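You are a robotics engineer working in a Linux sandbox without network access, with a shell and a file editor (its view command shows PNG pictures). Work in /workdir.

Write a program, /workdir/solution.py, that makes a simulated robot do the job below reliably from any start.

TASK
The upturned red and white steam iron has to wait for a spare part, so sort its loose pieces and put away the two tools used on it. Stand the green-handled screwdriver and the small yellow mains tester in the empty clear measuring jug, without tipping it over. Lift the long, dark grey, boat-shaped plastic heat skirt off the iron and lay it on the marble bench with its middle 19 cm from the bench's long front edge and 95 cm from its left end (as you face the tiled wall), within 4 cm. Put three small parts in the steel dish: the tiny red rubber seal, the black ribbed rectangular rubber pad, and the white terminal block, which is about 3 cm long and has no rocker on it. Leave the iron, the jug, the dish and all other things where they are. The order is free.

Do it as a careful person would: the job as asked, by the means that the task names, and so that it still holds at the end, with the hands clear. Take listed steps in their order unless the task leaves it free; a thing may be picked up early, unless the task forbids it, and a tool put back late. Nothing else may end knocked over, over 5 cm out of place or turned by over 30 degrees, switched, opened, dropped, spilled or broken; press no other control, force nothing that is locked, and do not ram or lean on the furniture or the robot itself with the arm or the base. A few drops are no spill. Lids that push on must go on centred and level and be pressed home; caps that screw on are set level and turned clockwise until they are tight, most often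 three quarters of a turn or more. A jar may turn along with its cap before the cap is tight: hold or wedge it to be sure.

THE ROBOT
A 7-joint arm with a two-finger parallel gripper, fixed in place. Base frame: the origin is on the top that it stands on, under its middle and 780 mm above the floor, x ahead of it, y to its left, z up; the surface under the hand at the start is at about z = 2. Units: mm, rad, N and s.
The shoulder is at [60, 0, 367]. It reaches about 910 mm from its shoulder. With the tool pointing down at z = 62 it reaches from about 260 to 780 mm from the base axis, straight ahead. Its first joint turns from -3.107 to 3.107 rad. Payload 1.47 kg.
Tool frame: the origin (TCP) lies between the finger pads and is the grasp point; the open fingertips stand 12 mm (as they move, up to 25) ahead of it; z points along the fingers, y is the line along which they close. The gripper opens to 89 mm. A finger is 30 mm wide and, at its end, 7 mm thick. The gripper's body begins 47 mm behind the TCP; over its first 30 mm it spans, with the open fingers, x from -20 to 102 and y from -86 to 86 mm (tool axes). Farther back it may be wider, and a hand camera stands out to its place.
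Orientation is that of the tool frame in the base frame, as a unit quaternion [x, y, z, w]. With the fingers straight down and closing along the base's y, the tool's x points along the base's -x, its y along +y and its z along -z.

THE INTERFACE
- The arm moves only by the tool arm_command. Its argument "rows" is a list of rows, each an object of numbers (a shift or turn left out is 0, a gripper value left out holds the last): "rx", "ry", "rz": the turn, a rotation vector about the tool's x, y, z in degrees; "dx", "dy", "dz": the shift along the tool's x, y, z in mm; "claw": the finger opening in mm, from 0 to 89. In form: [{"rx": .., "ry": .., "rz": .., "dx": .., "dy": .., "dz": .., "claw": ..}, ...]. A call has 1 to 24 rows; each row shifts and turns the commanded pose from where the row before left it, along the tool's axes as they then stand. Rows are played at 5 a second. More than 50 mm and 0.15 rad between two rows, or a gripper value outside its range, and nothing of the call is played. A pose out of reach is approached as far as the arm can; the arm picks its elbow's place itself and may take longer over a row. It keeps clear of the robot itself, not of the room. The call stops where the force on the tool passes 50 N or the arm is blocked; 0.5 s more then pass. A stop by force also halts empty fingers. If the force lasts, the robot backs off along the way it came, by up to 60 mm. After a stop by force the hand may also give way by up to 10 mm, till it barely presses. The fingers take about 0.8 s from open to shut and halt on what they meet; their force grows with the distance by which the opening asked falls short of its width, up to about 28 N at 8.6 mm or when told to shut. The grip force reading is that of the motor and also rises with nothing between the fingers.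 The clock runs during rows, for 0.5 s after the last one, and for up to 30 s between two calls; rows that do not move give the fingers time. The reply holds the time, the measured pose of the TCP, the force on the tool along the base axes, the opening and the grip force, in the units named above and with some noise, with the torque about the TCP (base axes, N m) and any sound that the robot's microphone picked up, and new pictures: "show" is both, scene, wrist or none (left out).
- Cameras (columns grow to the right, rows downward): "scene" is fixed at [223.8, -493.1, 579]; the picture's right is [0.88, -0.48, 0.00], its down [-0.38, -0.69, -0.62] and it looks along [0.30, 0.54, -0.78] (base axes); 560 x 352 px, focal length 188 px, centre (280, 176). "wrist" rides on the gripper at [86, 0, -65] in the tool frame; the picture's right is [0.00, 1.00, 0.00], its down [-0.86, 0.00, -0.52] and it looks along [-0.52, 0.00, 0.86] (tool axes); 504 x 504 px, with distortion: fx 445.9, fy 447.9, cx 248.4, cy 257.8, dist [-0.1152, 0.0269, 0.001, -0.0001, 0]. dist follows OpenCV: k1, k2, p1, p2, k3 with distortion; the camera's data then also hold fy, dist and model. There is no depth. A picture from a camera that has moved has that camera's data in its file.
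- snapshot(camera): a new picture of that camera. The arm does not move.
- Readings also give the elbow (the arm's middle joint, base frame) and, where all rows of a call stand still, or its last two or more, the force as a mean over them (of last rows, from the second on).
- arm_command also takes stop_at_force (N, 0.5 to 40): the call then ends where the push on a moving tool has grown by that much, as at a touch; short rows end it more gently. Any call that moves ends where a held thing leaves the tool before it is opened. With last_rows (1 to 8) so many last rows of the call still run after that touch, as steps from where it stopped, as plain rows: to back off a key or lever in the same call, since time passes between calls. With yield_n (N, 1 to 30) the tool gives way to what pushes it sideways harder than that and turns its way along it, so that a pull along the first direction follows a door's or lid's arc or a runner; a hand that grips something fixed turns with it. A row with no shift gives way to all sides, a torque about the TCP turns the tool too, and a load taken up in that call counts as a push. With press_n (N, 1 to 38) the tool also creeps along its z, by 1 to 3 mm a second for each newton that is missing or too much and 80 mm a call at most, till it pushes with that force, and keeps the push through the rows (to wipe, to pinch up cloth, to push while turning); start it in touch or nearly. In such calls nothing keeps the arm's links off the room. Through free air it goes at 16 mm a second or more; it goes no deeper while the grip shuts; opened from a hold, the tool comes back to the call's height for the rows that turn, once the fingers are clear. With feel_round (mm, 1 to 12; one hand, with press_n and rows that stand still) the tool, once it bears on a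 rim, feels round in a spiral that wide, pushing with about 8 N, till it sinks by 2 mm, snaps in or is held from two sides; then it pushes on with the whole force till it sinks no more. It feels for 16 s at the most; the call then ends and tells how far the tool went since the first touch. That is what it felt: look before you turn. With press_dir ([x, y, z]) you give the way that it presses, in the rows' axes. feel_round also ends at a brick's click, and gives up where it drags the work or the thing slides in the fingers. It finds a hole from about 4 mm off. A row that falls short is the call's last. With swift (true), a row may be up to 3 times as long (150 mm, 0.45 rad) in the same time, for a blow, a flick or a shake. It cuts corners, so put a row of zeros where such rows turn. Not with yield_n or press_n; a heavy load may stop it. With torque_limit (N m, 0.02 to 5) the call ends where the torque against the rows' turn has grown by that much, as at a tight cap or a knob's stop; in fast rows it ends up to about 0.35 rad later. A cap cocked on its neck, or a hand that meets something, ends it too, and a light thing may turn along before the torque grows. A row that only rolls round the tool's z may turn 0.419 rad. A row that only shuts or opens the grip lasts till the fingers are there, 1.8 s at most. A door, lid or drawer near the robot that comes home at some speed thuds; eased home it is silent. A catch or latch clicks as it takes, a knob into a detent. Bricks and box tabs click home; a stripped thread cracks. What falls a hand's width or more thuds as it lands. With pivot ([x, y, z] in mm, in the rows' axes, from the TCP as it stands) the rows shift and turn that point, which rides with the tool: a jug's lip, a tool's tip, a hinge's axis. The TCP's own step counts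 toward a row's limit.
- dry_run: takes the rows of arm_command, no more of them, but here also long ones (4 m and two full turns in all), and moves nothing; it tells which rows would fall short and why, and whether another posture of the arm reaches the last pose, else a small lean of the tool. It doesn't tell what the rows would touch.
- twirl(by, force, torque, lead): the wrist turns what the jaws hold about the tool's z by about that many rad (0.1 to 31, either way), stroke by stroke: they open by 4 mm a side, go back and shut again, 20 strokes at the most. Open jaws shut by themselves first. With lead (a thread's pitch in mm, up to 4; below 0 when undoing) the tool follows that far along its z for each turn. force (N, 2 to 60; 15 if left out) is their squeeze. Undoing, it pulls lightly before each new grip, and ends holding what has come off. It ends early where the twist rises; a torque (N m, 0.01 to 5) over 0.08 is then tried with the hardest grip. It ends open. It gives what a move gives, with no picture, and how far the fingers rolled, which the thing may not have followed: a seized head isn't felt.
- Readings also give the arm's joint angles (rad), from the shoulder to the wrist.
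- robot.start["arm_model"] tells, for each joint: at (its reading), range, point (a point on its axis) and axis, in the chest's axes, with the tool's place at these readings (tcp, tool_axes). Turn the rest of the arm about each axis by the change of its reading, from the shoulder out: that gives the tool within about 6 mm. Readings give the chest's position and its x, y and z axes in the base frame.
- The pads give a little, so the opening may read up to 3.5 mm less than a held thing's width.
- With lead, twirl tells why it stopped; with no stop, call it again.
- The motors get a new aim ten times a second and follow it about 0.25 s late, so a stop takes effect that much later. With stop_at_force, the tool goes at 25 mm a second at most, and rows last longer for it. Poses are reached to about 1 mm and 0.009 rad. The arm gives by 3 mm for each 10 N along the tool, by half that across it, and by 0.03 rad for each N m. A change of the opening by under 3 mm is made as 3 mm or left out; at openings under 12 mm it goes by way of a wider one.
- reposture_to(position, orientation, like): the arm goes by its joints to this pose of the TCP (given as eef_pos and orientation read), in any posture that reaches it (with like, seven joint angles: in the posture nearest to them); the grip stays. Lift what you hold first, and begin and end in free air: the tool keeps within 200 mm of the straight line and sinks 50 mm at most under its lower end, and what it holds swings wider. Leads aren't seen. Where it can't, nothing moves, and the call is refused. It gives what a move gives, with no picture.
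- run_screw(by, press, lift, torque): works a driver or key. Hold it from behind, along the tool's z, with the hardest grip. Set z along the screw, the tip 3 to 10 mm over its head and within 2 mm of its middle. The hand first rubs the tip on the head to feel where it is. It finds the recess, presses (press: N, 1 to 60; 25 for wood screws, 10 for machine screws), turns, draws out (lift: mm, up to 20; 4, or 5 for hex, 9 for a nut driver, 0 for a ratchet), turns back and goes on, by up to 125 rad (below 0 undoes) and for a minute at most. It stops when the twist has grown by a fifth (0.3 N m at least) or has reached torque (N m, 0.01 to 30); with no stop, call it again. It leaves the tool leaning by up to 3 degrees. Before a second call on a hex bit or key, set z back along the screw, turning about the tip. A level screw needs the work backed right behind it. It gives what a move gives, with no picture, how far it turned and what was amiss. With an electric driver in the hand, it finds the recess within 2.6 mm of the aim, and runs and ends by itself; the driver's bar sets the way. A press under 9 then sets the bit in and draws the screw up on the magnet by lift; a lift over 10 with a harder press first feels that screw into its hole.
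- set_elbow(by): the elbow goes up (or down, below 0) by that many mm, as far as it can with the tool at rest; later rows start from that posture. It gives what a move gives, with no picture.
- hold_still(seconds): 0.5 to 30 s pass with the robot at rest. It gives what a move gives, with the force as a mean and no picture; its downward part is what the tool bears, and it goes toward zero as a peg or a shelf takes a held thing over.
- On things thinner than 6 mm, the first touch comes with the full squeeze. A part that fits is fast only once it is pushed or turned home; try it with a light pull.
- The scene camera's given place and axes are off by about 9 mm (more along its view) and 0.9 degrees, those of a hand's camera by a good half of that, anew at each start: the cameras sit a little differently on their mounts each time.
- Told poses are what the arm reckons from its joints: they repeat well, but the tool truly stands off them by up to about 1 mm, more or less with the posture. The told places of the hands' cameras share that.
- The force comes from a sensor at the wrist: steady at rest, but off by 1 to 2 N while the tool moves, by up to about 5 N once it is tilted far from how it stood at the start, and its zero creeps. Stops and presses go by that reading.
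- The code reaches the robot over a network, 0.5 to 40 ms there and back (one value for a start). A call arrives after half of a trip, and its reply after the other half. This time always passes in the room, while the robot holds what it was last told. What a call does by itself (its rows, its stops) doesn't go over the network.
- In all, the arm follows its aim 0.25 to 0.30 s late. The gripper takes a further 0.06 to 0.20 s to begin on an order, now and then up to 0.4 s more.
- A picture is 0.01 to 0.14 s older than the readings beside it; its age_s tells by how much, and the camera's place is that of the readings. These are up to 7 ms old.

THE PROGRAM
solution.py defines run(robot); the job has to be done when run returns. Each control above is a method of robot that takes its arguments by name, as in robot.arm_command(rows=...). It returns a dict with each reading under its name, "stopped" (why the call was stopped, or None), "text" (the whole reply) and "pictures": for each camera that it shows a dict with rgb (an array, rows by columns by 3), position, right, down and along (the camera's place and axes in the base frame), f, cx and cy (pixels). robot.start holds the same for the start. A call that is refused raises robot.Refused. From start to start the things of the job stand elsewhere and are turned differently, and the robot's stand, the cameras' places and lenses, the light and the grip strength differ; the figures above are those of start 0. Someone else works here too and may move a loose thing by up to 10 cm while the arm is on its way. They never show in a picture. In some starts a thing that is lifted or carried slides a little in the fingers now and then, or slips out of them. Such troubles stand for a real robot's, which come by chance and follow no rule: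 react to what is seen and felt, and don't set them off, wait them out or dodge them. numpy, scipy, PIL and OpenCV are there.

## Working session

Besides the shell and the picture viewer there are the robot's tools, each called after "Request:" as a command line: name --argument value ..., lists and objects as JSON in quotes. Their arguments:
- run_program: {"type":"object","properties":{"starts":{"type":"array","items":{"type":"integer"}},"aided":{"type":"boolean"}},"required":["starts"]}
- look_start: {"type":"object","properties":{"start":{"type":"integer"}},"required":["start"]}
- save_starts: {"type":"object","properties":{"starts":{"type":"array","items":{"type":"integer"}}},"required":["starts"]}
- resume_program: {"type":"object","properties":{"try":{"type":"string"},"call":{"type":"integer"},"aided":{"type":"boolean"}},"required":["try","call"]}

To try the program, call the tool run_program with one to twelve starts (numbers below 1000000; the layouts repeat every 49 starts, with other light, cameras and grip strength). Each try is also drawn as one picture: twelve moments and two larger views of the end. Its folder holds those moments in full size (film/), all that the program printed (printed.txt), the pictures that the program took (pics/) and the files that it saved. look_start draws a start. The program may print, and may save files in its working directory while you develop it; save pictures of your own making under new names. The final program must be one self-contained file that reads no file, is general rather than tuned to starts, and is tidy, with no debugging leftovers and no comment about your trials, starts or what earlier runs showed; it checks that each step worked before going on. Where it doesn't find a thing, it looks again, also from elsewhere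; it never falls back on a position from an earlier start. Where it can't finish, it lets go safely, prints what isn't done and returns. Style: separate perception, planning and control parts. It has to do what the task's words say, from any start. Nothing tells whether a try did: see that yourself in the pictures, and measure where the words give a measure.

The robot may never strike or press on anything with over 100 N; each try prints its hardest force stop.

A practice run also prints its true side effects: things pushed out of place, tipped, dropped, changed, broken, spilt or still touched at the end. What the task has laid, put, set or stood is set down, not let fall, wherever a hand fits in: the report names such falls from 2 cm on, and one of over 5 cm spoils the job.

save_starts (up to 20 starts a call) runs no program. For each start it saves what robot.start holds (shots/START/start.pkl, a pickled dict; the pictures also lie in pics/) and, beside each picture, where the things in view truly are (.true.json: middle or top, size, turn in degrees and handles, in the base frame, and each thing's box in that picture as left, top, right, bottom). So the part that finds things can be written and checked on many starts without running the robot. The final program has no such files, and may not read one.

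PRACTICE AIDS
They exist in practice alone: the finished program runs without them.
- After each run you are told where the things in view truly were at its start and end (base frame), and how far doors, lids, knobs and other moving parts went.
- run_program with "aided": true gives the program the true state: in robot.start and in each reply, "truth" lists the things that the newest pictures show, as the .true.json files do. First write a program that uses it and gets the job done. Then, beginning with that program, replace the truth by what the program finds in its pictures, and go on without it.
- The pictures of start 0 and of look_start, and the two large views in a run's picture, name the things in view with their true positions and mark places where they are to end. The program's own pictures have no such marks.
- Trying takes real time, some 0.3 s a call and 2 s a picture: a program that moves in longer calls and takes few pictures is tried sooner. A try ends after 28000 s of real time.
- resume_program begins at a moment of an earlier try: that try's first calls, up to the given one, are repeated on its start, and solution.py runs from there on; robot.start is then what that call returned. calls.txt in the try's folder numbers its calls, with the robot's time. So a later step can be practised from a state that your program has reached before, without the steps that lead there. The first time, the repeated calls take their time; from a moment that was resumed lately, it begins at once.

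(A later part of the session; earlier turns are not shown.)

```bash
cd /workdir/dev; cat parts/30_things.py
```

```text
# ======================================================================================
# Perception: things known by their colour and silhouette
# ======================================================================================

@dataclass
class Sighting:
    """Where a thing seems to lie; a misfit below 1 is a fair match."""
    pose: Pose
    misfit: float
    size: tuple = None


def colour_strength(view, colour):
    """An image that is high where the colour is, and the levels at which to cut it."""
    red, green, blue = np.moveaxis(view.smooth, 2, 0)
    if colour == "red":
        return (red - np.maximum(green, blue)) / (red + 25), (0.16, 0.25, 0.34)
    if colour == "yellow":
        return (np.minimum(red, 1.2 * green) - blue) / (np.maximum(red, green) + 25), (0.26, 0.38, 0.5)
    if colour == "green":
        return (green - np.maximum(red, 0.9 * blue)) / (green + 25), (0.1, 0.17, 0.26)
    if colour == "white":
        return np.minimum(red, green), (58, 75, 100, 130, 165, 200)
    return -view.light, (-135, -110, -85, -62)


def blobs(view, colour, least=10):
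    """The patches of a colour, as (pixels of the outline, area, whether the whole patch is in view)."""
    strength, levels = colour_strength(view, colour)
    for level in levels:
        mask = ((strength > level) & view.clear).astype(np.uint8)
        if colour in ("yellow", "green"):
            mask = cv2.morphologyEx(mask, cv2.MORPH_CLOSE, np.ones((5, 5), np.uint8))
        contours, tree = cv2.findContours(mask, cv2.RETR_CCOMP, cv2.CHAIN_APPROX_NONE)
        for contour, (_, _, _, parent) in zip(contours, tree[0] if contours else []):
            area = cv2.contourArea(contour)
            if parent < 0 and area >= least:
                yield contour[:, 0].astype(float), area, bool(view.contains(contour[:, 0]).all())


COMPASS = np.array([heading(a)[:2] for a in np.arange(0, 360, 10) * DEG])


def fit_silhouette(view, outline, corners, ground):
    """Lay a convex shape on the ground so that it casts the outline; gives a Sighting."""
    middle = (corners.max(0) + corners.min(0)) / 2
    level, eye = ground + middle[2], view.pose.p
    seen = view.on_plane(outline, level)
    centre = (seen.max(0) + seen.min(0)) / 2
    reach = ((seen - centre)[:, :2] @ COMPASS.T).max(0)

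    def fit(yaws):
        turned = Rotation.from_rotvec(yaws[:, None] * UP).as_matrix() @ (corners - middle).T
        points = turned.transpose(0, 2, 1) + centre
        cast = eye + (points - eye) * (eye[2] - level) / (eye[2] - points[..., 2:])
        miss = reach - ((cast - centre)[..., :2] @ COMPASS.T).max(1)
        shift, swell = 2 * miss @ COMPASS / len(COMPASS), miss.mean(1)
        rest = (miss - shift @ COMPASS.T).std(1)
        best = rest.argmin()
        return yaws[best], shift[best], swell[best], rest[best]

    yaw = fit(np.arange(0, 360, 5) * DEG)[0]
    yaw, shift, swell, rest = fit(yaw + np.arange(-4, 4.1, 0.5) * DEG)
    grain, span = view.grain(centre), np.ptp(corners[:, 0])
    misfit = np.hypot(rest / (0.5 + 0.35 * grain + 0.012 * span), swell / (1.2 + 1.3 * grain + 0.02 * span))
    pose = upright([*(centre[:2] + shift), ground], yaw)
    return Sighting(pose.shifted(-pose.R @ at_height(middle, 0)), float(misfit))


def sight_by_silhouette(view, colour, shapes, ground):
    """All patches of the colour that one of the shapes (corner points by size) explains."""
    found = []
    span = max(np.ptp(corners[:, 0]) for corners in shapes.values())
    for outline, area, whole in blobs(view, colour):
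        if not whole:
            continue
        hull = cv2.convexHull(outline.astype(np.float32))[:, 0]
        seen = view.on_plane(hull, ground)
        across = spatial.distance.pdist(seen).max()
        if not 0.6 * span < across < 1.5 * span + 12 or area < 0.55 * cv2.contourArea(hull):
            continue
        if view.grain(seen[0]) < 2.2:
            found += [replace(fit_silhouette(view, hull, corners, ground), size=size) for size, corners in shapes.items()]
    return found


def best_per_place(sightings, apart):
    out = []
    for sighting in sorted(sightings, key=lambda s: s.misfit):
        if all(flat_distance(sighting.pose.p, other.pose.p) > apart for other in out):
            out.append(sighting)
    return out


def sight_parts(view, part, ground, size=None):
    """Where the view may show a small part lying at the ground's height, best first; `size` says on which side."""
    length, width, height = part.size
    sizes = [size or part.size]
    if part is BLOCK and not size:
        sizes += [(length, height, width), (width, height, length)]
    found = sight_by_silhouette(view, part.colour, {size: part.corners(size) for size in sizes}, ground)
    found = [replace(s, misfit=s.misfit + 0.25 * (s.size != sizes[0])) for s in found]
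    return best_per_place([s for s in found if s.misfit < 1], width)


def shaft_contrast(view, tool, pose):
    """How well a thin shaft stands out where the pose puts it."""
    along = np.linspace(tool.coloured + 6, tool.length - 6, 20)
    lines = np.array([[(x, y, 0) for x in along] for y in np.arange(-13, 13.1, 1.0)])
    points = pose(lines)
    shown = view.shows(points).all(0)
    if shown.sum() < 3:
        return 0.0
    profile = np.sqrt(view.sample(view.light, points))[:, shown]
    sides = (profile[:4].mean(0) + profile[-4:].mean(0)) / 2
    return float(np.median(np.abs(profile[7:-7] - sides).max(0) - np.abs(profile[:4].mean(0) - sides)))


def sight_tools(view, tool, ground):
    """Where the view may show a tool lying on the ground, best first."""
    found = []
    for sighting in sight_by_silhouette(view, tool.colour, {None: tool.corners()}, ground):
        pose = sighting.pose.shifted(tool.radius * UP)
        if tool.length > 2 * tool.coloured:
            pose = max(pose, pose * upright((tool.coloured, 0, 0), np.pi), key=lambda p: shaft_contrast(view, tool, p))
        found.append(replace(sighting, pose=pose))
    return best_per_place([s for s in found if s.misfit < 1], tool.length)


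# ======================================================================================
# Perception: things known by their edges
# ======================================================================================

def edge_field(light, blur):
    """Edge strength and direction as doubled-angle vectors, so that either polarity counts alike."""
    root = cv2.GaussianBlur(np.sqrt(light + 8), (0, 0), blur)
    gy, gx = np.gradient(root)
    usual = 1.6 * cv2.GaussianBlur(gx * gx + gy * gy, (0, 0), 3 * blur + 1) + (0.07 / blur) ** 2
    field_ = np.dstack([gx * gx - gy * gy, 2 * gx * gy]) / usual[..., None]
    return cv2.GaussianBlur(field_, (0, 0), 0.5 + 0.6 * blur)


def doubled_normals(tangents):
    x, y = np.moveaxis(unit(tangents[..., :2] + 1e-9), -1, 0)
    return np.stack([y * y - x * x, -2 * x * y], -1)


class Outline:
    """The edges of a thing in its own frame, as short pieces that are matched to the pictures' edges."""

    def __init__(self, curves, yaws=(0,), spacing=5.0):
        points, tangents = [], []
        for curve in curves:
            run = np.r_[0, np.cumsum(np.linalg.norm(np.diff(curve, axis=0), axis=1))]
            marks = np.linspace(0, run[-1], max(3, int(run[-1] / spacing)) + 1)
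            line = np.column_stack([np.interp(marks, run, column) for column in np.transpose(curve)])
            points.append((line[1:] + line[:-1]) / 2)
            tangents.append(unit(np.diff(line, axis=0)))
        self.points, self.tangents = np.vstack(points), np.vstack(tangents)
        self.yaws = np.array(yaws) * DEG
        self.radius = float(np.linalg.norm(self.points[:, :2], axis=1).max())

    def search(self, views, chart, ground, most=3):
        """The best few poses on the chart for the thing standing at the ground's height, with their scores."""
        half = int(self.radius / chart.step) + 2
        layers = [np.flatnonzero(np.round(self.points[:, 2] / 40) == level)
                  for level in np.unique(np.round(self.points[:, 2] / 40))]
        fields = [self._from_above(views, chart, ground + self.points[layer, 2].mean()) for layer in layers]
        best, best_yaw = np.full(chart.shape, -1.0), np.zeros(chart.shape)
        for yaw in self.yaws:
            own = chart.frame.R.T @ turn(UP * yaw)
            cells = np.round((self.points @ own.T)[:, :2] / chart.step).astype(int) + half
            normals = doubled_normals(self.tangents @ own.T) / len(cells)
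            score = 0
            for (layer, field_), axis in itertools.product(zip(layers, fields), (0, 1)):
                kernel = np.zeros((2 * half + 1,) * 2, np.float32)
                np.add.at(kernel, (cells[layer, 1], cells[layer, 0]), normals[layer, axis])
                score = score + cv2.filter2D(field_[axis], -1, kernel, borderType=cv2.BORDER_CONSTANT)
            best_yaw[score > best] = yaw
            best = np.maximum(best, score)
        rows, cols = np.nonzero(best == ndimage.maximum_filter(best, half // 2 + 1))
        peaks = sorted(zip(rows, cols), key=lambda cell: -best[cell])[:most]
        return [(float(best[cell]), upright(chart.ground[cell] + ground * UP, best_yaw[cell])) for cell in peaks]

    @staticmethod
    def _from_above(views, chart, z):
        total, count = np.zeros((2,) + chart.shape, np.float32), np.zeros(chart.shape, np.float32)
        for view in views:
            pixels = view.project(chart.at(z))
            shown = ndimage.binary_erosion(view.contains(pixels), iterations=2, border_value=1)
            if shown.any():
                blur = 0.4 * chart.step / view.grain(chart.at(z)[shown].mean(0))
                above = read_at(cv2.GaussianBlur(view.light, (0, 0), blur), pixels)
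                total += np.moveaxis(edge_field(above, 0.9), 2, 0) * shown
                count += shown
        return total / np.maximum(count, 1)

    def score(self, pose, views, blur=1.0, need=0.75):
        """The mean edge strength along the outline; what is out of view counts as none below the needed share."""
        points, ahead = pose(self.points), pose(self.points + self.tangents)
        total = shown = 0.0
        for view in views:
            if blur not in view.edge_fields:
                view.edge_fields[blur] = edge_field(view.light, blur)
            pixels = view.project(points)
            inside = view.contains(pixels)
            strength = (read_at(view.edge_fields[blur], pixels) * doubled_normals(view.project(ahead) - pixels)).sum(1)
            total, shown = total + strength[inside].sum(), shown + inside.sum()
        return float(total / max(shown, need * len(points)))

    def refine(self, pose, views, free="xy", need=0.75):
        """The nearby pose that fits best, and its score. Free are shifts "xyz", tilts "ab" and the turn "c"."""
        steps = np.array([1.0, 1.0, 2.0] + [1.5 / self.radius] * 3) * [axis in free for axis in "xyzabc"]
        index = np.flatnonzero(steps)

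        def moved(x):
            change = np.zeros(6)
            change[index] = x * steps[index]
            return Pose(pose.p + change[:3], turn(change[3:]) @ pose.R)

        x, scale = np.zeros(len(index)), np.mean([view.grain(pose.p) for view in views])
        for blur in (3.0, 1.0):
            simplex = x + np.vstack([np.zeros(len(x)), 1.2 * blur * scale * np.eye(len(x))])
            x = optimize.minimize(lambda x: -self.score(moved(x), views, blur, need), x, method="Nelder-Mead",
                                  options={"initial_simplex": simplex, "xatol": 0.15, "fatol": 2e-3}).x
        return self.score(moved(x), views, 1.0, need), moved(x)


def arc(x, y, z, radius, first=0, last=360):
    return np.array([radius * heading(a) + (x, y, z) for a in np.linspace(first, last, 48) * DEG])


def rectangle(length, width, z):
    return np.array([(a * length / 2, b * width / 2, z) for a, b in ((1, 1), (-1, 1), (-1, -1), (1, -1), (1, 1))])


DISH_EDGES = Outline([arc(0, 0, DISH_HEIGHT, DISH_RIM), arc(0, 0, DISH_FLOOR_HEIGHT, DISH_FLOOR)])
JUG_BODY_EDGES = Outline([arc(0, 0, JUG_HEIGHT, JUG_RIM), arc(0, 0, 3, JUG_FLOOR)])
JUG_EDGES = Outline([arc(0, 0, JUG_HEIGHT, JUG_RIM, -135, 135), arc(0, 0, 3, JUG_FLOOR),
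                     [JUG_RIM * heading(135 * DEG) + JUG_HEIGHT * UP, (-JUG_SPOUT + 3, 9, JUG_HEIGHT),
                      (-JUG_SPOUT, 0, JUG_HEIGHT), (-JUG_SPOUT + 3, -9, JUG_HEIGHT),
                      JUG_RIM * heading(-135 * DEG) + JUG_HEIGHT * UP]]
                    + [[(JUG_RIM + 2, y, 134), (JUG_HANDLE - 8, y, 132)] for y in (-10, 10)])
SKIRT_EDGES = Outline([np.vstack([SKIRT_OUTLINE, SKIRT_OUTLINE[:1]])] + [arc(*r) for r in SKIRT_RINGS], range(0, 360, 4))
PAD_EDGES = Outline([rectangle(*PAD.size)] + [[(x, -17, 11), (x, 17, 11)] for x in (-24, -8, 8, 24)], range(0, 180, 5), 2.5)
BLOCK_EDGES = Outline([rectangle(*BLOCK.size)] + [arc(x, 0, 11, 2.1) for x in (-6, 6)], range(0, 180, 8), 1.2)
```

```bash
cd /workdir/dev; cat parts/00_head.py; cat parts/35_scene.py
```

```text
"""Tidy up round the upturned steam iron.

The seal, the terminal block and the rubber pad go into the steel dish, the two tools are
stood in the measuring jug, and the heat skirt is laid at a measured place on the bench.

Parts: geometry helpers, perception, planning, control, and the job that ties them together.
Units are mm, rad and N in the robot's base frame, where the bench top is z = 0.
"""
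import itertools
from dataclasses import dataclass, field, replace
from functools import cached_property

import cv2
import numpy as np
from scipy import ndimage, optimize, spatial
from scipy.spatial.transform import Rotation

# ======================================================================================
# Geometry helpers
# ======================================================================================

UP = np.array([0.0, 0.0, 1.0])
DEG = np.pi / 180


def unit(v):
    v = np.asarray(v, float)
    return v / np.linalg.norm(v, axis=-1, keepdims=True)


def turn(rotvec):
    return cv2.Rodrigues(np.asarray(rotvec, float))[0]


def rotvec_of(matrix):
    return Rotation.from_matrix(matrix).as_rotvec()


def heading(angle):
    return np.array([np.cos(angle), np.sin(angle), 0.0])


def bearing(v):
    return float(np.arctan2(v[1], v[0]))


def at_height(p, z):
    return np.array([p[0], p[1], z], float)


def flat_distance(a, b):
    return float(np.hypot(a[0] - b[0], a[1] - b[1]))


def wrap(angle, period=2 * np.pi):
    return (angle + period / 2) % period - period / 2


def frame_from(z, x):
    """Axes (as columns) with the given z, and an x as near to the given one as can be."""
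    z = unit(z)
    x = unit(x - z * np.dot(x, z))
    return np.column_stack([x, np.cross(z, x), z])


@dataclass
class Pose:
    p: np.ndarray
    R: np.ndarray

    def __call__(self, points):
        return np.asarray(points, float) @ self.R.T + self.p

    def __mul__(self, other):
        return Pose(self(other.p), self.R @ other.R)

    def inverse(self):
        return Pose(-self.R.T @ self.p, self.R.T)

    def shifted(self, by):
        return Pose(self.p + by, self.R)

    def toward(self, other, share):
        step = rotvec_of(self.R.T @ other.R) * share
        return Pose(self.p + (other.p - self.p) * share, self.R @ turn(step))

    def angle_to(self, other):
        return float(np.linalg.norm(rotvec_of(self.R.T @ other.R)))


def upright(p, yaw):
    return Pose(np.array(p, float), turn(UP * yaw))


# ======================================================================================
# Perception: the scene as a whole
# ======================================================================================

EDGES = {DISH: (DISH_EDGES, 0.45), JUG: (JUG_BODY_EDGES, 0.3), SKIRT: (SKIRT_EDGES, 0.38),
         PAD: (PAD_EDGES, 0.38), BLOCK: (BLOCK_EDGES, 0.4)}
# Places along a part that are in turn plain and marked, and how far the marks reach to each side.
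MARKS = {PAD: (range(-32, 33, 8), 10), BLOCK: ((-10.5, -6, 0, 6, 10.5), 0.8)}
SKIRT_HEIGHTS = (150.0, 1.0, 120.0, 180.0, 80.0, 40.0)


def is_dark(view, points):
    shown = view.shows(points)
    return shown.any() and np.percentile(view.sample(view.light, points)[shown], 35) < 125


def colour_share(view, colour, points):
    """The share of the visible points that have the colour."""
    strength, levels = colour_strength(view, colour)
    shown = view.shows(points)
    return float(np.mean(view.sample(strength, points)[shown] > levels[0])) if shown.sum() > 3 else 0.0


def shows_marks(view, part, pose):
    """Whether the top of a part at the pose is evenly of its colour, but for its darker grooves or screws."""
    places, half_width = MARKS[part]
    window = np.linspace(-0.35, 0.35, 11) * (places[1] - places[0])
    points = pose([[[(x + dx, y, part.size[2]) for y in np.linspace(-half_width, half_width, 9)] for dx in window]
                   for x in places])
    light = view.sample(view.light, points.reshape(-1, 3)).reshape(points.shape[:3]).mean(2)
    plain, marks = np.median(light[::2], 1), light[1::2].min(1)
    return bool(colour_share(view, part.colour, points[::2].reshape(-1, 3)) > 0.9 and plain.min() > 0.55 * plain.max()
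                and (marks < 0.92 * np.minimum(plain[1:], plain[:-1])).all())


def patch_middle(view, colour, space):
    """The middle of all pixels of the colour within the outline that the points cast, or None."""
    strength, levels = colour_strength(view, colour)
    inside = view.covered_by([view.project(space)]) & view.clear
    rows, cols = np.nonzero(ndimage.binary_opening((strength > levels[0]) & inside))
    return (cols.mean(), rows.mean()) if len(rows) > 80 else None


class Scene:
    """Where the things of the job were last seen, and how to find them in new views."""

    def __init__(self):
        self.bench = None
        self.places = {}        # sightings from close up
        self.leads = {}         # rough sightings from wide views, likeliest first
        self.lost_at = {}
        self.misses = []        # (thing, place) where the fingers got no hold of it
        self.stowed = {}        # sightings in the dish or the jug, as from its middle
        self.iron = np.empty((0, 3))
        self.bumps = []         # where the hand met something unforeseen on its way
        self.snags = []         # where the fingertips did, on their way down

    def note(self, thing, sighting):
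        self.places[thing] = sighting
        for record in (self.leads, self.lost_at, self.stowed):
            record.pop(thing, None)
        if thing is SKIRT and sighting.pose.p[2] > 100 and not len(self.iron):
            foot = 30 - sighting.pose.p[2]
            body, heel = box((-140, 135), (-80, 75), (foot, -9)), box((-172, -140), (-85, 40), (foot, 6))
            self.iron = sighting.pose(box_points([body, heel], 14))

    def stow(self, thing, sighting):
        self.lose(thing, sighting.pose(thing.middle))
        self.stowed[thing] = replace(sighting, pose=sighting.pose.shifted(-self.places[vessel_for(thing)].pose.p))

    def lose(self, thing, near):
        self.places.pop(thing, None)
        self.lost_at[thing] = near

    def _is_doubtful(self, thing, sighting):
        return sum(other is thing and flat_distance(place, sighting.pose.p) < 6 for other, place in self.misses) >= 3

    def best_guesses(self):
        return {**{thing: leads[0] for thing, leads in self.leads.items() if leads}, **self.places}

    def _distance_to(self, thing, point):
        guess = self.best_guesses().get(thing)
        return flat_distance(guess.pose.p, point) if guess else np.inf

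    # ---- rough leads from wide views

    def gather_leads(self, thing, views):
        if isinstance(thing, Body):
            chart = Chart(self.bench.edge, (-150, 0), (1000, WORK_DEPTH), 3.0)
            self.leads[thing] = [Sighting(pose, 1 - score) for score, pose in self._search(thing, views, chart)[:3]
                                 if score > EDGES[thing][1]]
            return
        found = [s for view in views for s in self._silhouettes(thing, view)]

        def support(sighting):
            centre = sighting.pose(thing.middle)
            agreeing = sum(1.2 - s.misfit for s in found if flat_distance(s.pose(thing.middle), centre) < 25)
            return agreeing / np.sqrt(1 + sum(view.shows(centre) for view in views))

        self.leads[thing] = sorted(best_per_place(found, 25), key=support, reverse=True)[:3]
        if thing is PAD and not found:      # against the dark mat it casts no silhouette
            hits = PAD_EDGES.search(views, Chart(self.bench.edge, (-150, -20), (1000, 620), 1.6), MAT_TOP / 2)
            self.leads[PAD] = [Sighting(pose, 1 - score) for score, pose in hits if score > 0.33]

    def _silhouettes(self, thing, view, size=None):
        found = sight_tools(view, thing, MAT_TOP / 2) if thing in TOOLS else sight_parts(view, thing, MAT_TOP / 2, size)
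        out = []
        for sighting in found:
            centre = sighting.pose(thing.middle)
            if thing in TOOLS or self._lies_free(view, thing, centre):
                eye, rise = view.pose.p, self.bench.ground(centre) - MAT_TOP / 2
                out.append(replace(sighting, pose=sighting.pose.shifted((eye - centre) * rise / (eye - centre)[2])))
        return out

    def _lies_free(self, view, part, centre):
        """Whether a small thing seen there is on the mat or the marble, and not on something else."""
        if any(self._distance_to(vessel, centre) < 0.75 * vessel.radius for vessel in (DISH, JUG)):
            return False
        around = ring(0.6 * part.size[0] + 7, 0, 3) + at_height(centre, MAT_TOP)
        return self.bench.on_marble(centre) or view.sample(mat_coloured(view), around).mean() > 0.4

    def _search(self, thing, views, chart):
        outline, least = EDGES[thing]
        found = []
        for z in SKIRT_HEIGHTS if thing is SKIRT else (MAT_TOP,):
            for score, pose in outline.search(views, chart, z, most=4):
                if thing is JUG and self._distance_to(DISH, pose.p) < 110:
                    continue
                if thing is not SKIRT or any(is_dark(view, pose(ring(40, 3))) for view in views):
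                    found.append((score, pose))
            if any(score > 1.25 * least for score, _ in found):
                break
        return sorted(found, key=lambda hit: -hit[0])

    # ---- exact places from close views

    def sight(self, thing, views, near):
        """The thing as close views taken round the point `near` show it, or None."""
        if isinstance(thing, Body):
            return self._sight_body(thing, views, near)
        found = [s for view in views for s in self._silhouettes(thing, view) if s.misfit < 0.8]
        if thing in MARKS and not found:
            found = [replace(s, pose=Pose(at_height(s.pose.p, self.bench.ground(s.pose.p)), s.pose.R))
                     for s in self._by_marks(thing, views, Chart.around(near, 150, thing.size[1] / 25), MAT_TOP / 2)
                     if self._lies_free(views[0], thing, s.pose.p)]
        return min((s for s in found if not self._is_doubtful(thing, s)), key=lambda s: s.misfit, default=None)

    def _sight_body(self, body, views, near):
        outline, least = EDGES[body]
        hits = self._search(body, views, Chart.around(near, 150 + outline.radius, 2.5))
        score, pose = max((outline.refine(pose, views, "xyzabc" if body is SKIRT else "xy") for _, pose in hits[:2]),
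                          key=lambda hit: hit[0], default=(0, None))
        if body is SKIRT and hits and score < 0.72:       # it may lie aslant on something
            level = upright(at_height(pose.p, max(pose.p[2], 0)), bearing(pose.R[:, 0]))
            seeds = [pose] + [Pose(level.p + rise * UP, turn(heading(azimuth * DEG) * slant * DEG) @ level.R)
                              for azimuth in range(0, 360, 60) for slant, rise in ((18, 5), (18, 40), (36, 40))]
            score, pose = max((outline.refine(seed, views, "xyzabc") for seed in seeds), key=lambda hit: hit[0])
        if score < least:
            return None
        if body is JUG:
            pose = max((upright(pose.p, a * DEG) for a in range(0, 360, 6)), key=lambda p: JUG_EDGES.score(p, views))
            pose = JUG_EDGES.refine(pose, views, "xyc")[1]
        return Sighting(pose, 1 - score)

    @staticmethod
    def _by_marks(part, views, chart, ground):
        """Sightings of the pad or the block by its edges and marks, for where its colour does not stand out."""
        outline, least = EDGES[part]
        hits = [outline.refine(pose, views, "xyc") for _, pose in outline.search(views, chart, ground)]
        return [Sighting(pose, 1 - score, part.size) for score, pose in hits
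                if score > least and any(shows_marks(view, part, pose) for view in views)]

    def follow_up(self, thing, view):
        """The thing as a view from the hovering hand shows it, if it is still about where it was."""
        old = self.places[thing]
        centre = old.pose(thing.middle)
        if not isinstance(thing, Body):
            for sighting in self._silhouettes(thing, view, old.size):
                if flat_distance(sighting.pose(thing.middle), centre) < 14:
                    return sighting
        if thing in EDGES:
            outline, least = (JUG_EDGES, EDGES[JUG][1]) if thing is JUG else EDGES[thing]
            score, pose = outline.refine(old.pose, [view], "xy" if thing in (DISH, JUG) else "xyc", need=0.25)
            least *= 1.0 if thing in PARTS else 0.7
            if score > least and flat_distance(pose.p, old.pose.p) < 10:
                return replace(old, pose=pose)
        if isinstance(thing, Body) or thing is PAD:
            return None
        top = (np.linspace(0.1, 0.9, 20)[:, None] * [thing.coloured, 0, 0] if thing in TOOLS
               else ring(0.3 * old.size[1], old.size[2], 2))
        return old if colour_share(view, thing.colour, old.pose(top)) > 0.8 else None

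    def shows_well(self, thing, view):
        return view.shows(self.places[thing].pose(EDGES[thing][0].points)).mean() > 0.45

    # ---- checks of the result

    def part_in_dish(self, part, view):
        """Whether the view shows the part in the dish; notes how it lies there."""
        dish = self.places[DISH].pose.p
        floor = dish + DISH_FLOOR_HEIGHT * UP

        def inside(sightings):
            return [s for s in sightings if flat_distance(s.pose.p, dish) < DISH_RIM - 0.4 * part.size[1]]

        sure = 0.5 if part is BLOCK else 0.9     # the bright floor has patches of the block's colour
        found = inside(s for z in (0, 12) for s in sight_parts(view, part, floor[2] + z) if s.misfit < sure)
        if part in MARKS and not found:
            found = inside(self._by_marks(part, [view], Chart.around(floor, DISH_RIM + 10, 0.8), floor[2]))
        last = self.stowed.get(part)
        last = replace(last, pose=last.pose.shifted(dish)) if last else self.places.get(part)
        if last and inside([last]) and not part.round and not found:
            score, pose = Outline([rectangle(*last.size)], spacing=2.0).refine(last.pose, [view], "xyc")
            found = [replace(last, pose=pose)] * (score > 0.55)
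        if found:
            self.stow(part, min(found, key=lambda s: s.misfit))
        return bool(found)

    def tool_in_jug(self, tool, views):
        """Whether two views show the tool standing in the jug, tip down; notes how it stands."""
        jug = self.places[JUG].pose.p
        space = jug + np.vstack([ring(JUG_FLOOR, 0), ring(JUG_RIM, JUG_HEIGHT), ring(0.5 * tool.length, tool.length)])
        pixels = [patch_middle(view, tool.colour, space) for view in views]
        if len(views) < 2 or any(pixel is None for pixel in pixels):
            return False
        handle, miss = meeting_point([v.pose.p for v in views], [v.rays([p])[0] for v, p in zip(views, pixels)])
        from_tip = tool.length - 0.45 * tool.coloured
        cosine = min((handle[2] - jug[2]) / from_tip, 0.97)
        if miss > 15 or cosine < 0.5 or flat_distance(handle, jug) > JUG_RIM * max(1.0, from_tip / 130):
            return False
        up = cosine * UP + np.sqrt(1 - cosine ** 2) * unit(at_height(handle - jug, 0))
        self.stow(tool, Sighting(Pose(handle + up * (tool.length - from_tip), np.roll(frame_from(-up, UP), 1, axis=1)), 1.0))
        return True

    def skirt_error(self):
        """How far the skirt's middle lies from the asked place on the bench."""
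        middle = self.bench.corner.inverse()(self.places[SKIRT].pose.p)
        return float(np.linalg.norm(middle - (SKIRT_FROM_LEFT, SKIRT_FROM_FRONT, 0)))

    # ---- what the hand has to keep clear of

    def contents(self, vessel):
        """Points on the things that are known to be in the dish or the jug."""
        at = self.places[vessel].pose.p
        return np.vstack([np.empty((0, 3))] + [s.pose(box_points(thing.boxes(s.size), 5)) + at
                                               for thing, s in self.stowed.items() if vessel_for(thing) is vessel])

    def clouds(self, without=None, shrink=0.0):
        """Points on everything known but one thing; the clutter, whose shape is partly a guess, may be shrunk."""
        if self.bench is None:
            return [np.vstack([ring(radius, 220, 30) for radius in range(220, 1000, 30)])]
        guesses = self.best_guesses()
        shapes = {thing: dish_points(s.pose) if thing is DISH else jug_points(s.pose) if thing is JUG
                  else s.pose(box_points(thing.boxes(s.size), 5)) for thing, s in guesses.items()}
        clutter = self.bench.clutter(shrink)
        for thing, points in shapes.items():
            if thing in (DISH, JUG):
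                clutter = clutter[np.hypot(*(clutter - guesses[thing].pose.p).T[:2]) > thing.radius + 30]
            elif points[:, 2].min() < 100:
                apart = spatial.cKDTree(points[:, :2]).query(clutter[:, :2])[0]
                under = (clutter[:, 2] < points[:, 2].min() - 4) & (thing is SKIRT)
                clutter = clutter[under | (apart > (5 if thing in PARTS else 9 if thing in TOOLS else 22))]
        others = [points for thing, points in shapes.items() if thing is not without]
        if JUG in self.places:
            jutting = self.contents(JUG)
            others.append(jutting[jutting[:, 2] > JUG_HEIGHT])
        return [clutter, self.bench.limits, self.iron] + others + ([] if shrink else self.bumps)
```

```bash
cd /workdir/dev; cat parts/70_job.py
```

```text
# ======================================================================================
# The job: moving with a load, looking, handling, and the sequence
# ======================================================================================

TOUCH = 4.0     # N


@dataclass
class Hold:
    """What the hand holds, how it sits in the hand, and the grasp that took it."""
    thing: object
    pose: Pose
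    size: tuple
    width: float
    taken_by: Reach

    @property
    def load(self):
        return placed(self.pose, self.thing.boxes(self.size))


class Mover:
    """Takes the hand along clear routes, and notices when its load is gone."""

    def __init__(self, robot, scene):
        self.arm = Arm(robot)
        self.kinematics = Kinematics(robot.start)
        self.planner = Planner(self.kinematics)
        self.scene = scene
        self.hold = None

    def obstacles(self, without=None, shrink=0.0):
        return Obstacles(self.scene.clouds(without, shrink))

    def _checked(self, stop):
        """Passes on what a move was stopped by, after making sure that the load is still held as it was."""
        slipped = stop is not None and "left the tool" in stop
        hold = self.hold
        if hold and (slipped or self.arm.opening < 0.55 * hold.width):
            self.arm.wait(0.7)
            if self.arm.opening < 1.0:
                self.hold = None
                self.scene.lose(hold.thing, at_height((self.arm.pose * hold.pose)(hold.thing.middle), 10))
                raise Setback(f"the {hold.thing.name} slipped from the fingers")
            if self.arm.opening < 0.55 * hold.width:
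                hold.width = self.arm.opening
                raise Setback(f"the {hold.thing.name} has slid in the fingers")
        return None if slipped else stop

    def glide(self, goal, speed=120.0, guard=None):
        return self._checked(self.arm.glide(goal, speed, guard))

    def _hand(self):
        opening = self.arm.opening
        return placed(self.arm.pose, finger_boxes(opening) + palm_boxes(opening) + (self.hold.load if self.hold else []))

    def _follow(self, route, stride=0.8):
        """Go through the route's postures in short legs, so that the arm keeps to it; tells whether it did."""
        for a, b in zip(route, route[1:]):
            legs = np.linspace(a, b, int(np.abs(b - a).max() / stride) + 2)
            for last, q in zip(legs, legs[1:]):
                stop = self._checked(self.arm.swing(self.kinematics, q))
                if stop:
                    touching = box_points(self._hand(), 15)
                    self.arm.swing(self.kinematics, last)
                    hand = self._hand()
                    self.scene.bumps.append(touching[[gap_to_points(hand, [point]) > 15 for point in touching]])
                    raise Setback(f"the arm was stopped on its way ({stop})")
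                if np.abs(self.arm.q - q).max() > 0.35:
                    return False
        return True

    def travel(self, choices, obstacles):
        """Go to the hovering pose of the first of the chosen ways that has a clear route; gives that way.

        Where no route leads out from a low place, the hand first rises.
        """
        load = self.hold.load if self.hold else ()
        for _ in range(3):
            for margin, way in itertools.product((14.0, 5.0), choices):
                route = self.planner.route(self.arm.q, way.q, obstacles, self.arm.opening, load, margin)
                if route and self._follow(route):
                    return way
            if not choices or lowest(self._hand()) > 200 or self.glide(self.arm.pose.shifted(60 * UP), guard=3 * TOUCH):
                break
        raise NoWay("there is no clear way to go")

    def feel_down(self, way, guarded, beyond):
        """Go from hovering to the way's end or a little beyond, feeling for a touch over the last stretch.

        Gives by how much the hand stayed short of the end. A first touch is tried again to be sure of it.
        """
        line = way.pose.p - way.hover.p
        down = unit(line)

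        def short():
            return float((way.pose.p - self.arm.pose.p) @ down)

        def touches(end, speed):
            return self.glide(way.pose.shifted(end * down), speed, TOUCH) is not None

        if not self.glide(way.pose.shifted(-down * min(guarded, np.linalg.norm(line)))):
            if not (touches(-8, 25.0) and touches(-8, 25.0)) and touches(beyond, 12.0) and short() > 3:
                touches(beyond, 12.0)
        return short()


class Lookout:
    """Moves the hand camera about to find things and to check results."""

    def __init__(self, mover, scene):
        self.mover, self.scene = mover, scene
        self.arm, self.shoulder = mover.arm, mover.kinematics.shoulder
        self.mount = Mount()
        self.surveys = 0

    def view(self):
        view = View(self.arm.picture(), self.mount, self.arm.opening)
        if self.mover.hold is None:
            if len(self.mount.seen) < 20:
                self.mount.learn(view)
            if self.scene.bench:
                self.scene.bench.add(view)
        return view

    def look(self, ways):
        """A view from the best of the camera poses, as a list that is empty if none can be reached."""
        hold, obstacles = self.mover.hold, self.mover.obstacles()
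        if hold:
            ways = [replace(way, opening=hold.width, load=hold.load) for way in ways]
        try:
            self.mover.travel(self.mover.planner.choose(ways, obstacles, self.arm.q, need=20, wish=40, most=4), obstacles)
        except NoWay:
            return []
        if hold is None and self.arm.opening < WIDE_OPEN - 5:
            self.arm.grip(WIDE_OPEN)
        return [self.view()]

    def look_at(self, target, distance, sways):
        return [view for sway in sways for view in self.look(close_views(target, distance, self.shoulder, sway))]

    def survey(self):
        """Look the bench over from high up, each time from other places, and gather leads to what is not found yet."""
        scene, shift = self.scene, (0, 11, -9, 5)[self.surveys % 4]
        self.surveys += 1
        views, edge = [], scene.bench and scene.bench.edge
        for azimuth, radius, lean, roll in SURVEY_STOPS:
            way = wide_view(self.shoulder, azimuth + shift, radius, lean, roll)
            if edge is None and len(views) >= 3:
                edge, _ = find_front_edge(views) or (None, None)
            if -150 < edge.inverse()(way.pose(HAND_CAMERA.p))[1] < WORK_DEPTH - 150 if edge else azimuth < 35:
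                views += self.look([way])
        if scene.bench is None:
            front = find_front_edge(views)
            if front is None:
                raise Setback("the bench's front edge was not found")
            scene.bench = Bench(*front, views)
        for thing in (DISH, JUG, SKIRT) + PARTS + TOOLS:
            if thing not in scene.places and thing not in scene.stowed:
                scene.gather_leads(thing, views)

    def measure_left_end(self):
        """Find the bench's left end, if possible in two views that agree."""
        bench, found = self.scene.bench, []
        for distance, swing in ((500, 115), (500, 135), (300, 110), (700, 130), (400, 95), (650, 110)):
            for view in self.look(corner_views(bench.edge, self.shoulder, distance, swing)):
                found += [x for x in [find_left_end(view, bench.edge)] if x is not None]
            agreeing = [x for x in found if abs(x - found[-1]) < 20]
            if len(agreeing) >= 2:
                found = agreeing
                break
        if not found:
            raise Setback("the bench's left end was not found")
        bench.corner = bench.edge * upright((np.median(found), 0, 0), 0)

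    def inspect(self, thing, near, sways=None):
        """Look closely round the point; if the thing is there, notes its place and gives the views."""
        views = self.look_at(near, thing.look_from, sways or ((-13, 13) if thing in (JUG, SKIRT) else (8,)))
        sighting = self.scene.sight(thing, views, near) if views else None
        if sighting:
            self.scene.note(thing, sighting)
        return views if sighting else None

    def _places_to_look(self, thing):
        """Points round which to look for the thing, and from which sides: where it last was, then ever more widely."""
        scene = self.scene

        def leads():
            while scene.leads.get(thing):
                yield scene.leads[thing][0].pose(thing.middle), None
                scene.leads[thing].pop(0)

        last = scene.places[thing].pose(thing.middle) if thing in scene.places else scene.lost_at.get(thing)
        if last is not None:
            yield last, None
            yield last, (-20, 20)
            scene.lose(thing, last)
            scene.gather_leads(thing, self.look_at(last, 480, (-12, 12)))
        yield from leads()
        if self.mover.hold is None:
            self.survey()
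            yield from leads()
        if thing in PARTS:
            for spot in scene.bench.edge([(x, y, 0) for x in range(100, 900, 190) for y in (130, 300, 450)]):
                if 250 < flat_distance(spot, self.shoulder) < 830:
                    yield spot, None

    def locate(self, thing):
        """Find the thing anew; gives the close views that show it, or None if it turns out to be put away."""
        for count, (near, sways) in enumerate(self._places_to_look(thing)):
            views = self.inspect(thing, near, sways)
            if views:
                return views
            if count == 0 and thing in PARTS + TOOLS and self.put_away([thing]):
                return None
        self.scene.misses.clear()
        raise Setback(f"the {thing.name} was not found")

    def is_still_there(self, vessel):
        """Whether the dish or jug is where it was, as far as the camera shows it from here."""
        view = self.view()
        if not self.scene.shows_well(vessel, view):
            return True
        seen = self.scene.follow_up(vessel, view)
        return seen is not None and flat_distance(seen.pose.p, self.scene.places[vessel].pose.p) < 7

    def put_away(self, things):
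        """Which of the things are seen to be where the task wants them."""
        found = self._in_dish(set(things) & set(PARTS)) | self._in_jug(set(things) & set(TOOLS))
        if SKIRT in things and self.locate(SKIRT) and self.scene.skirt_error() < 0.7 * SKIRT_TOLERANCE:
            found.add(SKIRT)
        return found

    def _in_dish(self, parts):
        found = set()
        for sway in (None, -18, 24):
            if found < parts:
                views = self.locate(DISH) if sway is None else self.look_at(
                    self.scene.places[DISH].pose(DISH.middle), DISH.look_from - 50, (sway,))
                found |= {part for view in views for part in parts - found if self.scene.part_in_dish(part, view)}
        return found

    def _in_jug(self, tools):
        found = set()
        for sways in (None, (-26, 0, 26)):
            if found < tools:
                views = self.locate(JUG) if sways is None else self.look_at(
                    self.scene.places[JUG].pose(JUG.middle), JUG.look_from + 90, sways)
                found |= {tool for tool in tools - found
                          if any(self.scene.tool_in_jug(tool, pair) for pair in itertools.combinations(views, 2))}
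        return found


class Handler:
    """Picks things up and sets them down, looking once more before each."""

    # By vessel: the stretch over which to feel for a touch, how far to go beyond the planned end,
    # and how far short of it a touch still counts as the floor.
    FEELING = {DISH: (60, 4, 9), JUG: (200, 6, 22), None: (45, 3, 14)}

    def __init__(self, mover, lookout, scene):
        self.mover, self.lookout, self.scene = mover, lookout, scene
        self.arm, self.planner = mover.arm, mover.planner

    def _set_downs(self, thing, held, width, size):
        places = self.scene.places
        if thing in PARTS:
            return dish_set_downs(thing, held, width, places[DISH].pose, self.scene.contents(DISH), size)
        if thing in TOOLS:
            return jug_set_downs(thing, held, places[JUG].pose, self.scene.contents(JUG))
        return skirt_set_downs(held, self.scene.bench.corner)

    def _wary(self, ways, most):
        """The ways that keep off the places where the fingertips have met something, as far as may be."""
        risks = [snag_risk(way, self.scene.snags) for way in ways]
        return [replace(way, cost=way.cost + 8 * risk) for way, risk in zip(ways, risks) if risk < most]

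    def _grasps(self, thing, shrink, need, risk):
        """Clear grasps that leave a way to set the thing down, best first."""
        place, obstacles, good = self.scene.places[thing], self.mover.obstacles(thing, shrink), []
        ways = (part_grasps(thing, place.pose, place.size) if thing in PARTS else
                tool_grasps(thing, place.pose) if thing in TOOLS else skirt_grasps(place.pose))
        for way in self.planner.choose(self._wary(ways, risk), obstacles, self.arm.q, need, most=12):
            if len(good) < (8 if thing in TOOLS else 3):
                set_downs = self._set_downs(thing, way.pose.inverse() * place.pose, way.width, place.size)
                good += [replace(way, cost=way.cost + set_down.cost) for set_down
                         in self.planner.choose(set_downs, obstacles, way.q, min(need, 2.5), most=1)]
        return sorted(good, key=lambda way: way.cost)

    def _come_down(self, thing, choices, shrink):
        """Bring the fingers to the thing in one of the chosen ways, as corrected by a last look from above it.

        Gives that way and the thing's pose.
        """
        mover, planned, obstacles = self.mover, self.scene.places[thing].pose, self.mover.obstacles(thing, shrink)
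        way = mover.travel(choices, mover.obstacles())
        self.arm.grip(way.opening or 40)
        seen = self.scene.follow_up(thing, self.lookout.view())
        if seen is None:
            raise Setback(f"the {thing.name} is no longer where it was")
        change = correction(thing, planned, seen.pose)
        way = replace(way, pose=change * way.pose, hover=change * way.hover, away=change * way.away)
        if np.linalg.norm(rotvec_of(change.R)) > 20 * DEG or self.planner.hand_gap(way, obstacles, -2.0) < -2.0:
            raise Setback(f"the {thing.name} has shifted")
        if not way.opening:
            self.arm.grip(0)
        beyond, slack = (2, 6.5) if thing is SKIRT else (0, 3.5)        # the skirt's height is known less well
        if mover.feel_down(way, 48, beyond) > slack:
            self.scene.snags.append(self.arm.pose(fingertip_points(way.opening)))
            self.scene.misses.append((thing, planned.p))
            mover.glide(way.hover)
            raise Setback(f"the fingers met something over the {thing.name}")
        return way, change * planned

    def _slide_out(self, part):
        """Slide a part toward more room or into reach, if there is a way to; tells whether there was."""
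        place, shoulder = self.scene.places[part], self.lookout.shoulder
        if flat_distance(place.pose.p, shoulder) > UPRIGHT_REACH:
            ways, force = part_pulls(place.pose, place.size, shoulder), 6.0
        else:
            ways, force = part_drags(place.pose, place.size, self.mover.obstacles(part)), 3.0
        for shrink, need in ((0, 2.0), (4, 0.5)):
            choices = self.planner.choose(self._wary(ways, 1.0), self.mover.obstacles(part, shrink), self.arm.q, need)
            if choices:
                way, _ = self._come_down(part, choices, shrink)
                self.arm.rub(self.arm.pose.shifted(way.away.p - way.pose.p), force)
                self.mover.glide(self.arm.pose.shifted(way.hover.p - way.pose.p))
                return True
        return False

    def _plan_grasp(self, thing):
        """The best grasps, and by how much the clutter was shrunk for them; a cramped part is first slid out."""
        for _ in range(4):
            choices = self._grasps(thing, 0, 4.0, 0.3)
            if choices:
                return choices, 0
            if thing not in PARTS or not self._slide_out(thing):
                break
            if not self.lookout.locate(thing):
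                raise Setback(f"the {thing.name} is no longer where it was")
        for shrink, risk in ((0, 0.7), (5, 0.7), (12, 1.5), (30, np.inf)):
            choices = self._grasps(thing, shrink, 0.5, risk)
            if choices:
                return choices, shrink
        raise NoWay(f"there is no clear way to take the {thing.name}")

    def pick_up(self, thing):
        way, pose = self._come_down(thing, *self._plan_grasp(thing))
        self.arm.grip(0)
        width = self.arm.opening
        if not max(2.0, way.width - max(5.5, 0.13 * way.width)) < width < way.width + 4:
            self.scene.misses.append((thing, pose.p))
            self.arm.grip(way.opening)
            self.mover.glide(way.hover)
            raise Setback(f"the fingers did not close on the {thing.name}, but to {width:.0f} mm")
        self.mover.hold = Hold(thing, self.arm.pose.inverse() * pose, self.scene.places.pop(thing).size, width, way)
        self.mover.glide(way.away, 70.0)

    def _release(self, way):
        hold, self.mover.hold = self.mover.hold, None
        self.scene.note(hold.thing, Sighting(self.arm.pose * hold.pose, 1.0, hold.size))
        self.arm.grip(way.opening)
        self.arm.wait(0.5)
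        self.mover.glide(way.away or way.hover, 60.0)

    def _find_again(self, vessel):
        near = self.scene.places[vessel].pose(vessel.middle)
        views = self.lookout.inspect(vessel, near, (8,)) or self.lookout.locate(vessel)
        for part in set(self.scene.stowed) & set(PARTS) if vessel is DISH else ():
            self.scene.part_in_dish(part, views[-1])

    def set_down(self):
        """Carry the held thing to its place, and let go when it stands there."""
        mover, hold = self.mover, self.mover.hold
        vessel, met = vessel_for(hold.thing), []
        guarded, beyond, slack = self.FEELING[vessel]
        for turn_ in range(4):
            if vessel is JUG or (vessel and turn_):
                self._find_again(vessel)
            obstacles = Obstacles(self.scene.clouds() + met)
            ways = self._set_downs(hold.thing, hold.pose, hold.width, hold.size)
            way = mover.travel(self.planner.choose(ways, obstacles, self.arm.q, most=4) or
                               self.planner.choose(ways, obstacles, self.arm.q, need=0.3, most=4), obstacles)
            if vessel and not self.lookout.is_still_there(vessel):
                continue
            if mover.feel_down(way, guarded, beyond) < slack + 6 * (turn_ >= 2):
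                return self._release(way)
            touched = self.arm.pose(box_points(hold.load, 10))
            met.append(touched[touched[:, 2] < touched[:, 2].min() + 5])
            mover.glide(way.hover, 70.0)
        raise Setback(f"the {hold.thing.name} could not be set down")

    def let_go_safely(self):
        """Lay what is still held back where it came from, or else right below, and lift the hand off the bench."""
        mover = self.mover
        if mover.hold:
            taken, obstacles = mover.hold.taken_by, mover.obstacles(shrink=30)
            way = replace(taken, hover=taken.away, away=taken.hover)
            try:
                mover.travel(self.planner.choose([way], obstacles, self.arm.q, need=-10), obstacles)
            except NoWay:
                here = self.arm.pose
                way = replace(way, pose=here.shifted(-UP * lowest(placed(here, mover.hold.load))), hover=here, away=here)
            mover.feel_down(way, np.inf, 1)
            self._release(way)
        if self.arm.pose.p[2] < 80:
            mover.glide(self.arm.pose.shifted(UP * (90 - self.arm.pose.p[2])), 60.0)


class Job:
    """Small parts first, as they may lie in the way of the rest; the short tool before the long one."""

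    THINGS = PARTS + TOOLS + (SKIRT,)
    ROUNDS, ATTEMPTS = 3, 4

    def __init__(self, robot):
        self.scene = Scene()
        self.mover = Mover(robot, self.scene)
        self.lookout = Lookout(self.mover, self.scene)
        self.handler = Handler(self.mover, self.lookout, self.scene)
        self.done = set()

    def prepare(self, thing):
        """Make sure of the bench and of the place that the thing goes to."""
        scene, lookout = self.scene, self.lookout
        if scene.bench is None:
            lookout.survey()
            for vessel in (DISH, JUG):
                self.guarded(lookout.locate, vessel)
        if thing is SKIRT and scene.bench.corner is None:
            lookout.measure_left_end()
        if thing is not SKIRT and vessel_for(thing) not in scene.places:
            lookout.locate(vessel_for(thing))

    def put_away(self, thing):
        self.prepare(thing)
        if self.lookout.locate(thing) and not (thing is SKIRT and self.scene.skirt_error() < 0.7 * SKIRT_TOLERANCE):
            self.handler.pick_up(thing)
            self.handler.set_down()
            if not self.lookout.put_away([thing]):
                raise Setback(f"the {thing.name} is not seen in its place")
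        self.done.add(thing)

    def check_again(self, thing_group):
        things = self.done & set(thing_group)
        self.done -= things
        self.done |= self.lookout.put_away(things)

    def guarded(self, step, *arguments):
        """Run a step; whatever goes wrong in it, say so and get the hand empty and clear."""
        for action in [lambda: step(*arguments)] + [self.handler.let_go_safely] * 3:
            try:
                return action()
            except Exception as trouble:
                print(trouble if isinstance(trouble, Setback) else repr(trouble))

    def run(self):
        for _ in range(self.ROUNDS):
            for thing, _ in itertools.product(self.THINGS, range(self.ATTEMPTS)):
                if thing not in self.done:
                    self.guarded(self.put_away, thing)
            for group in (PARTS, TOOLS):
                self.guarded(self.check_again, group)
            if len(self.done) == len(self.THINGS):
                print("All is put away.")
                return
        for thing in self.THINGS:
            if thing not in self.done:
                print(f"Not done: the {thing.name} is not seen in its place.")


def run(robot):
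    Job(robot).run()
```

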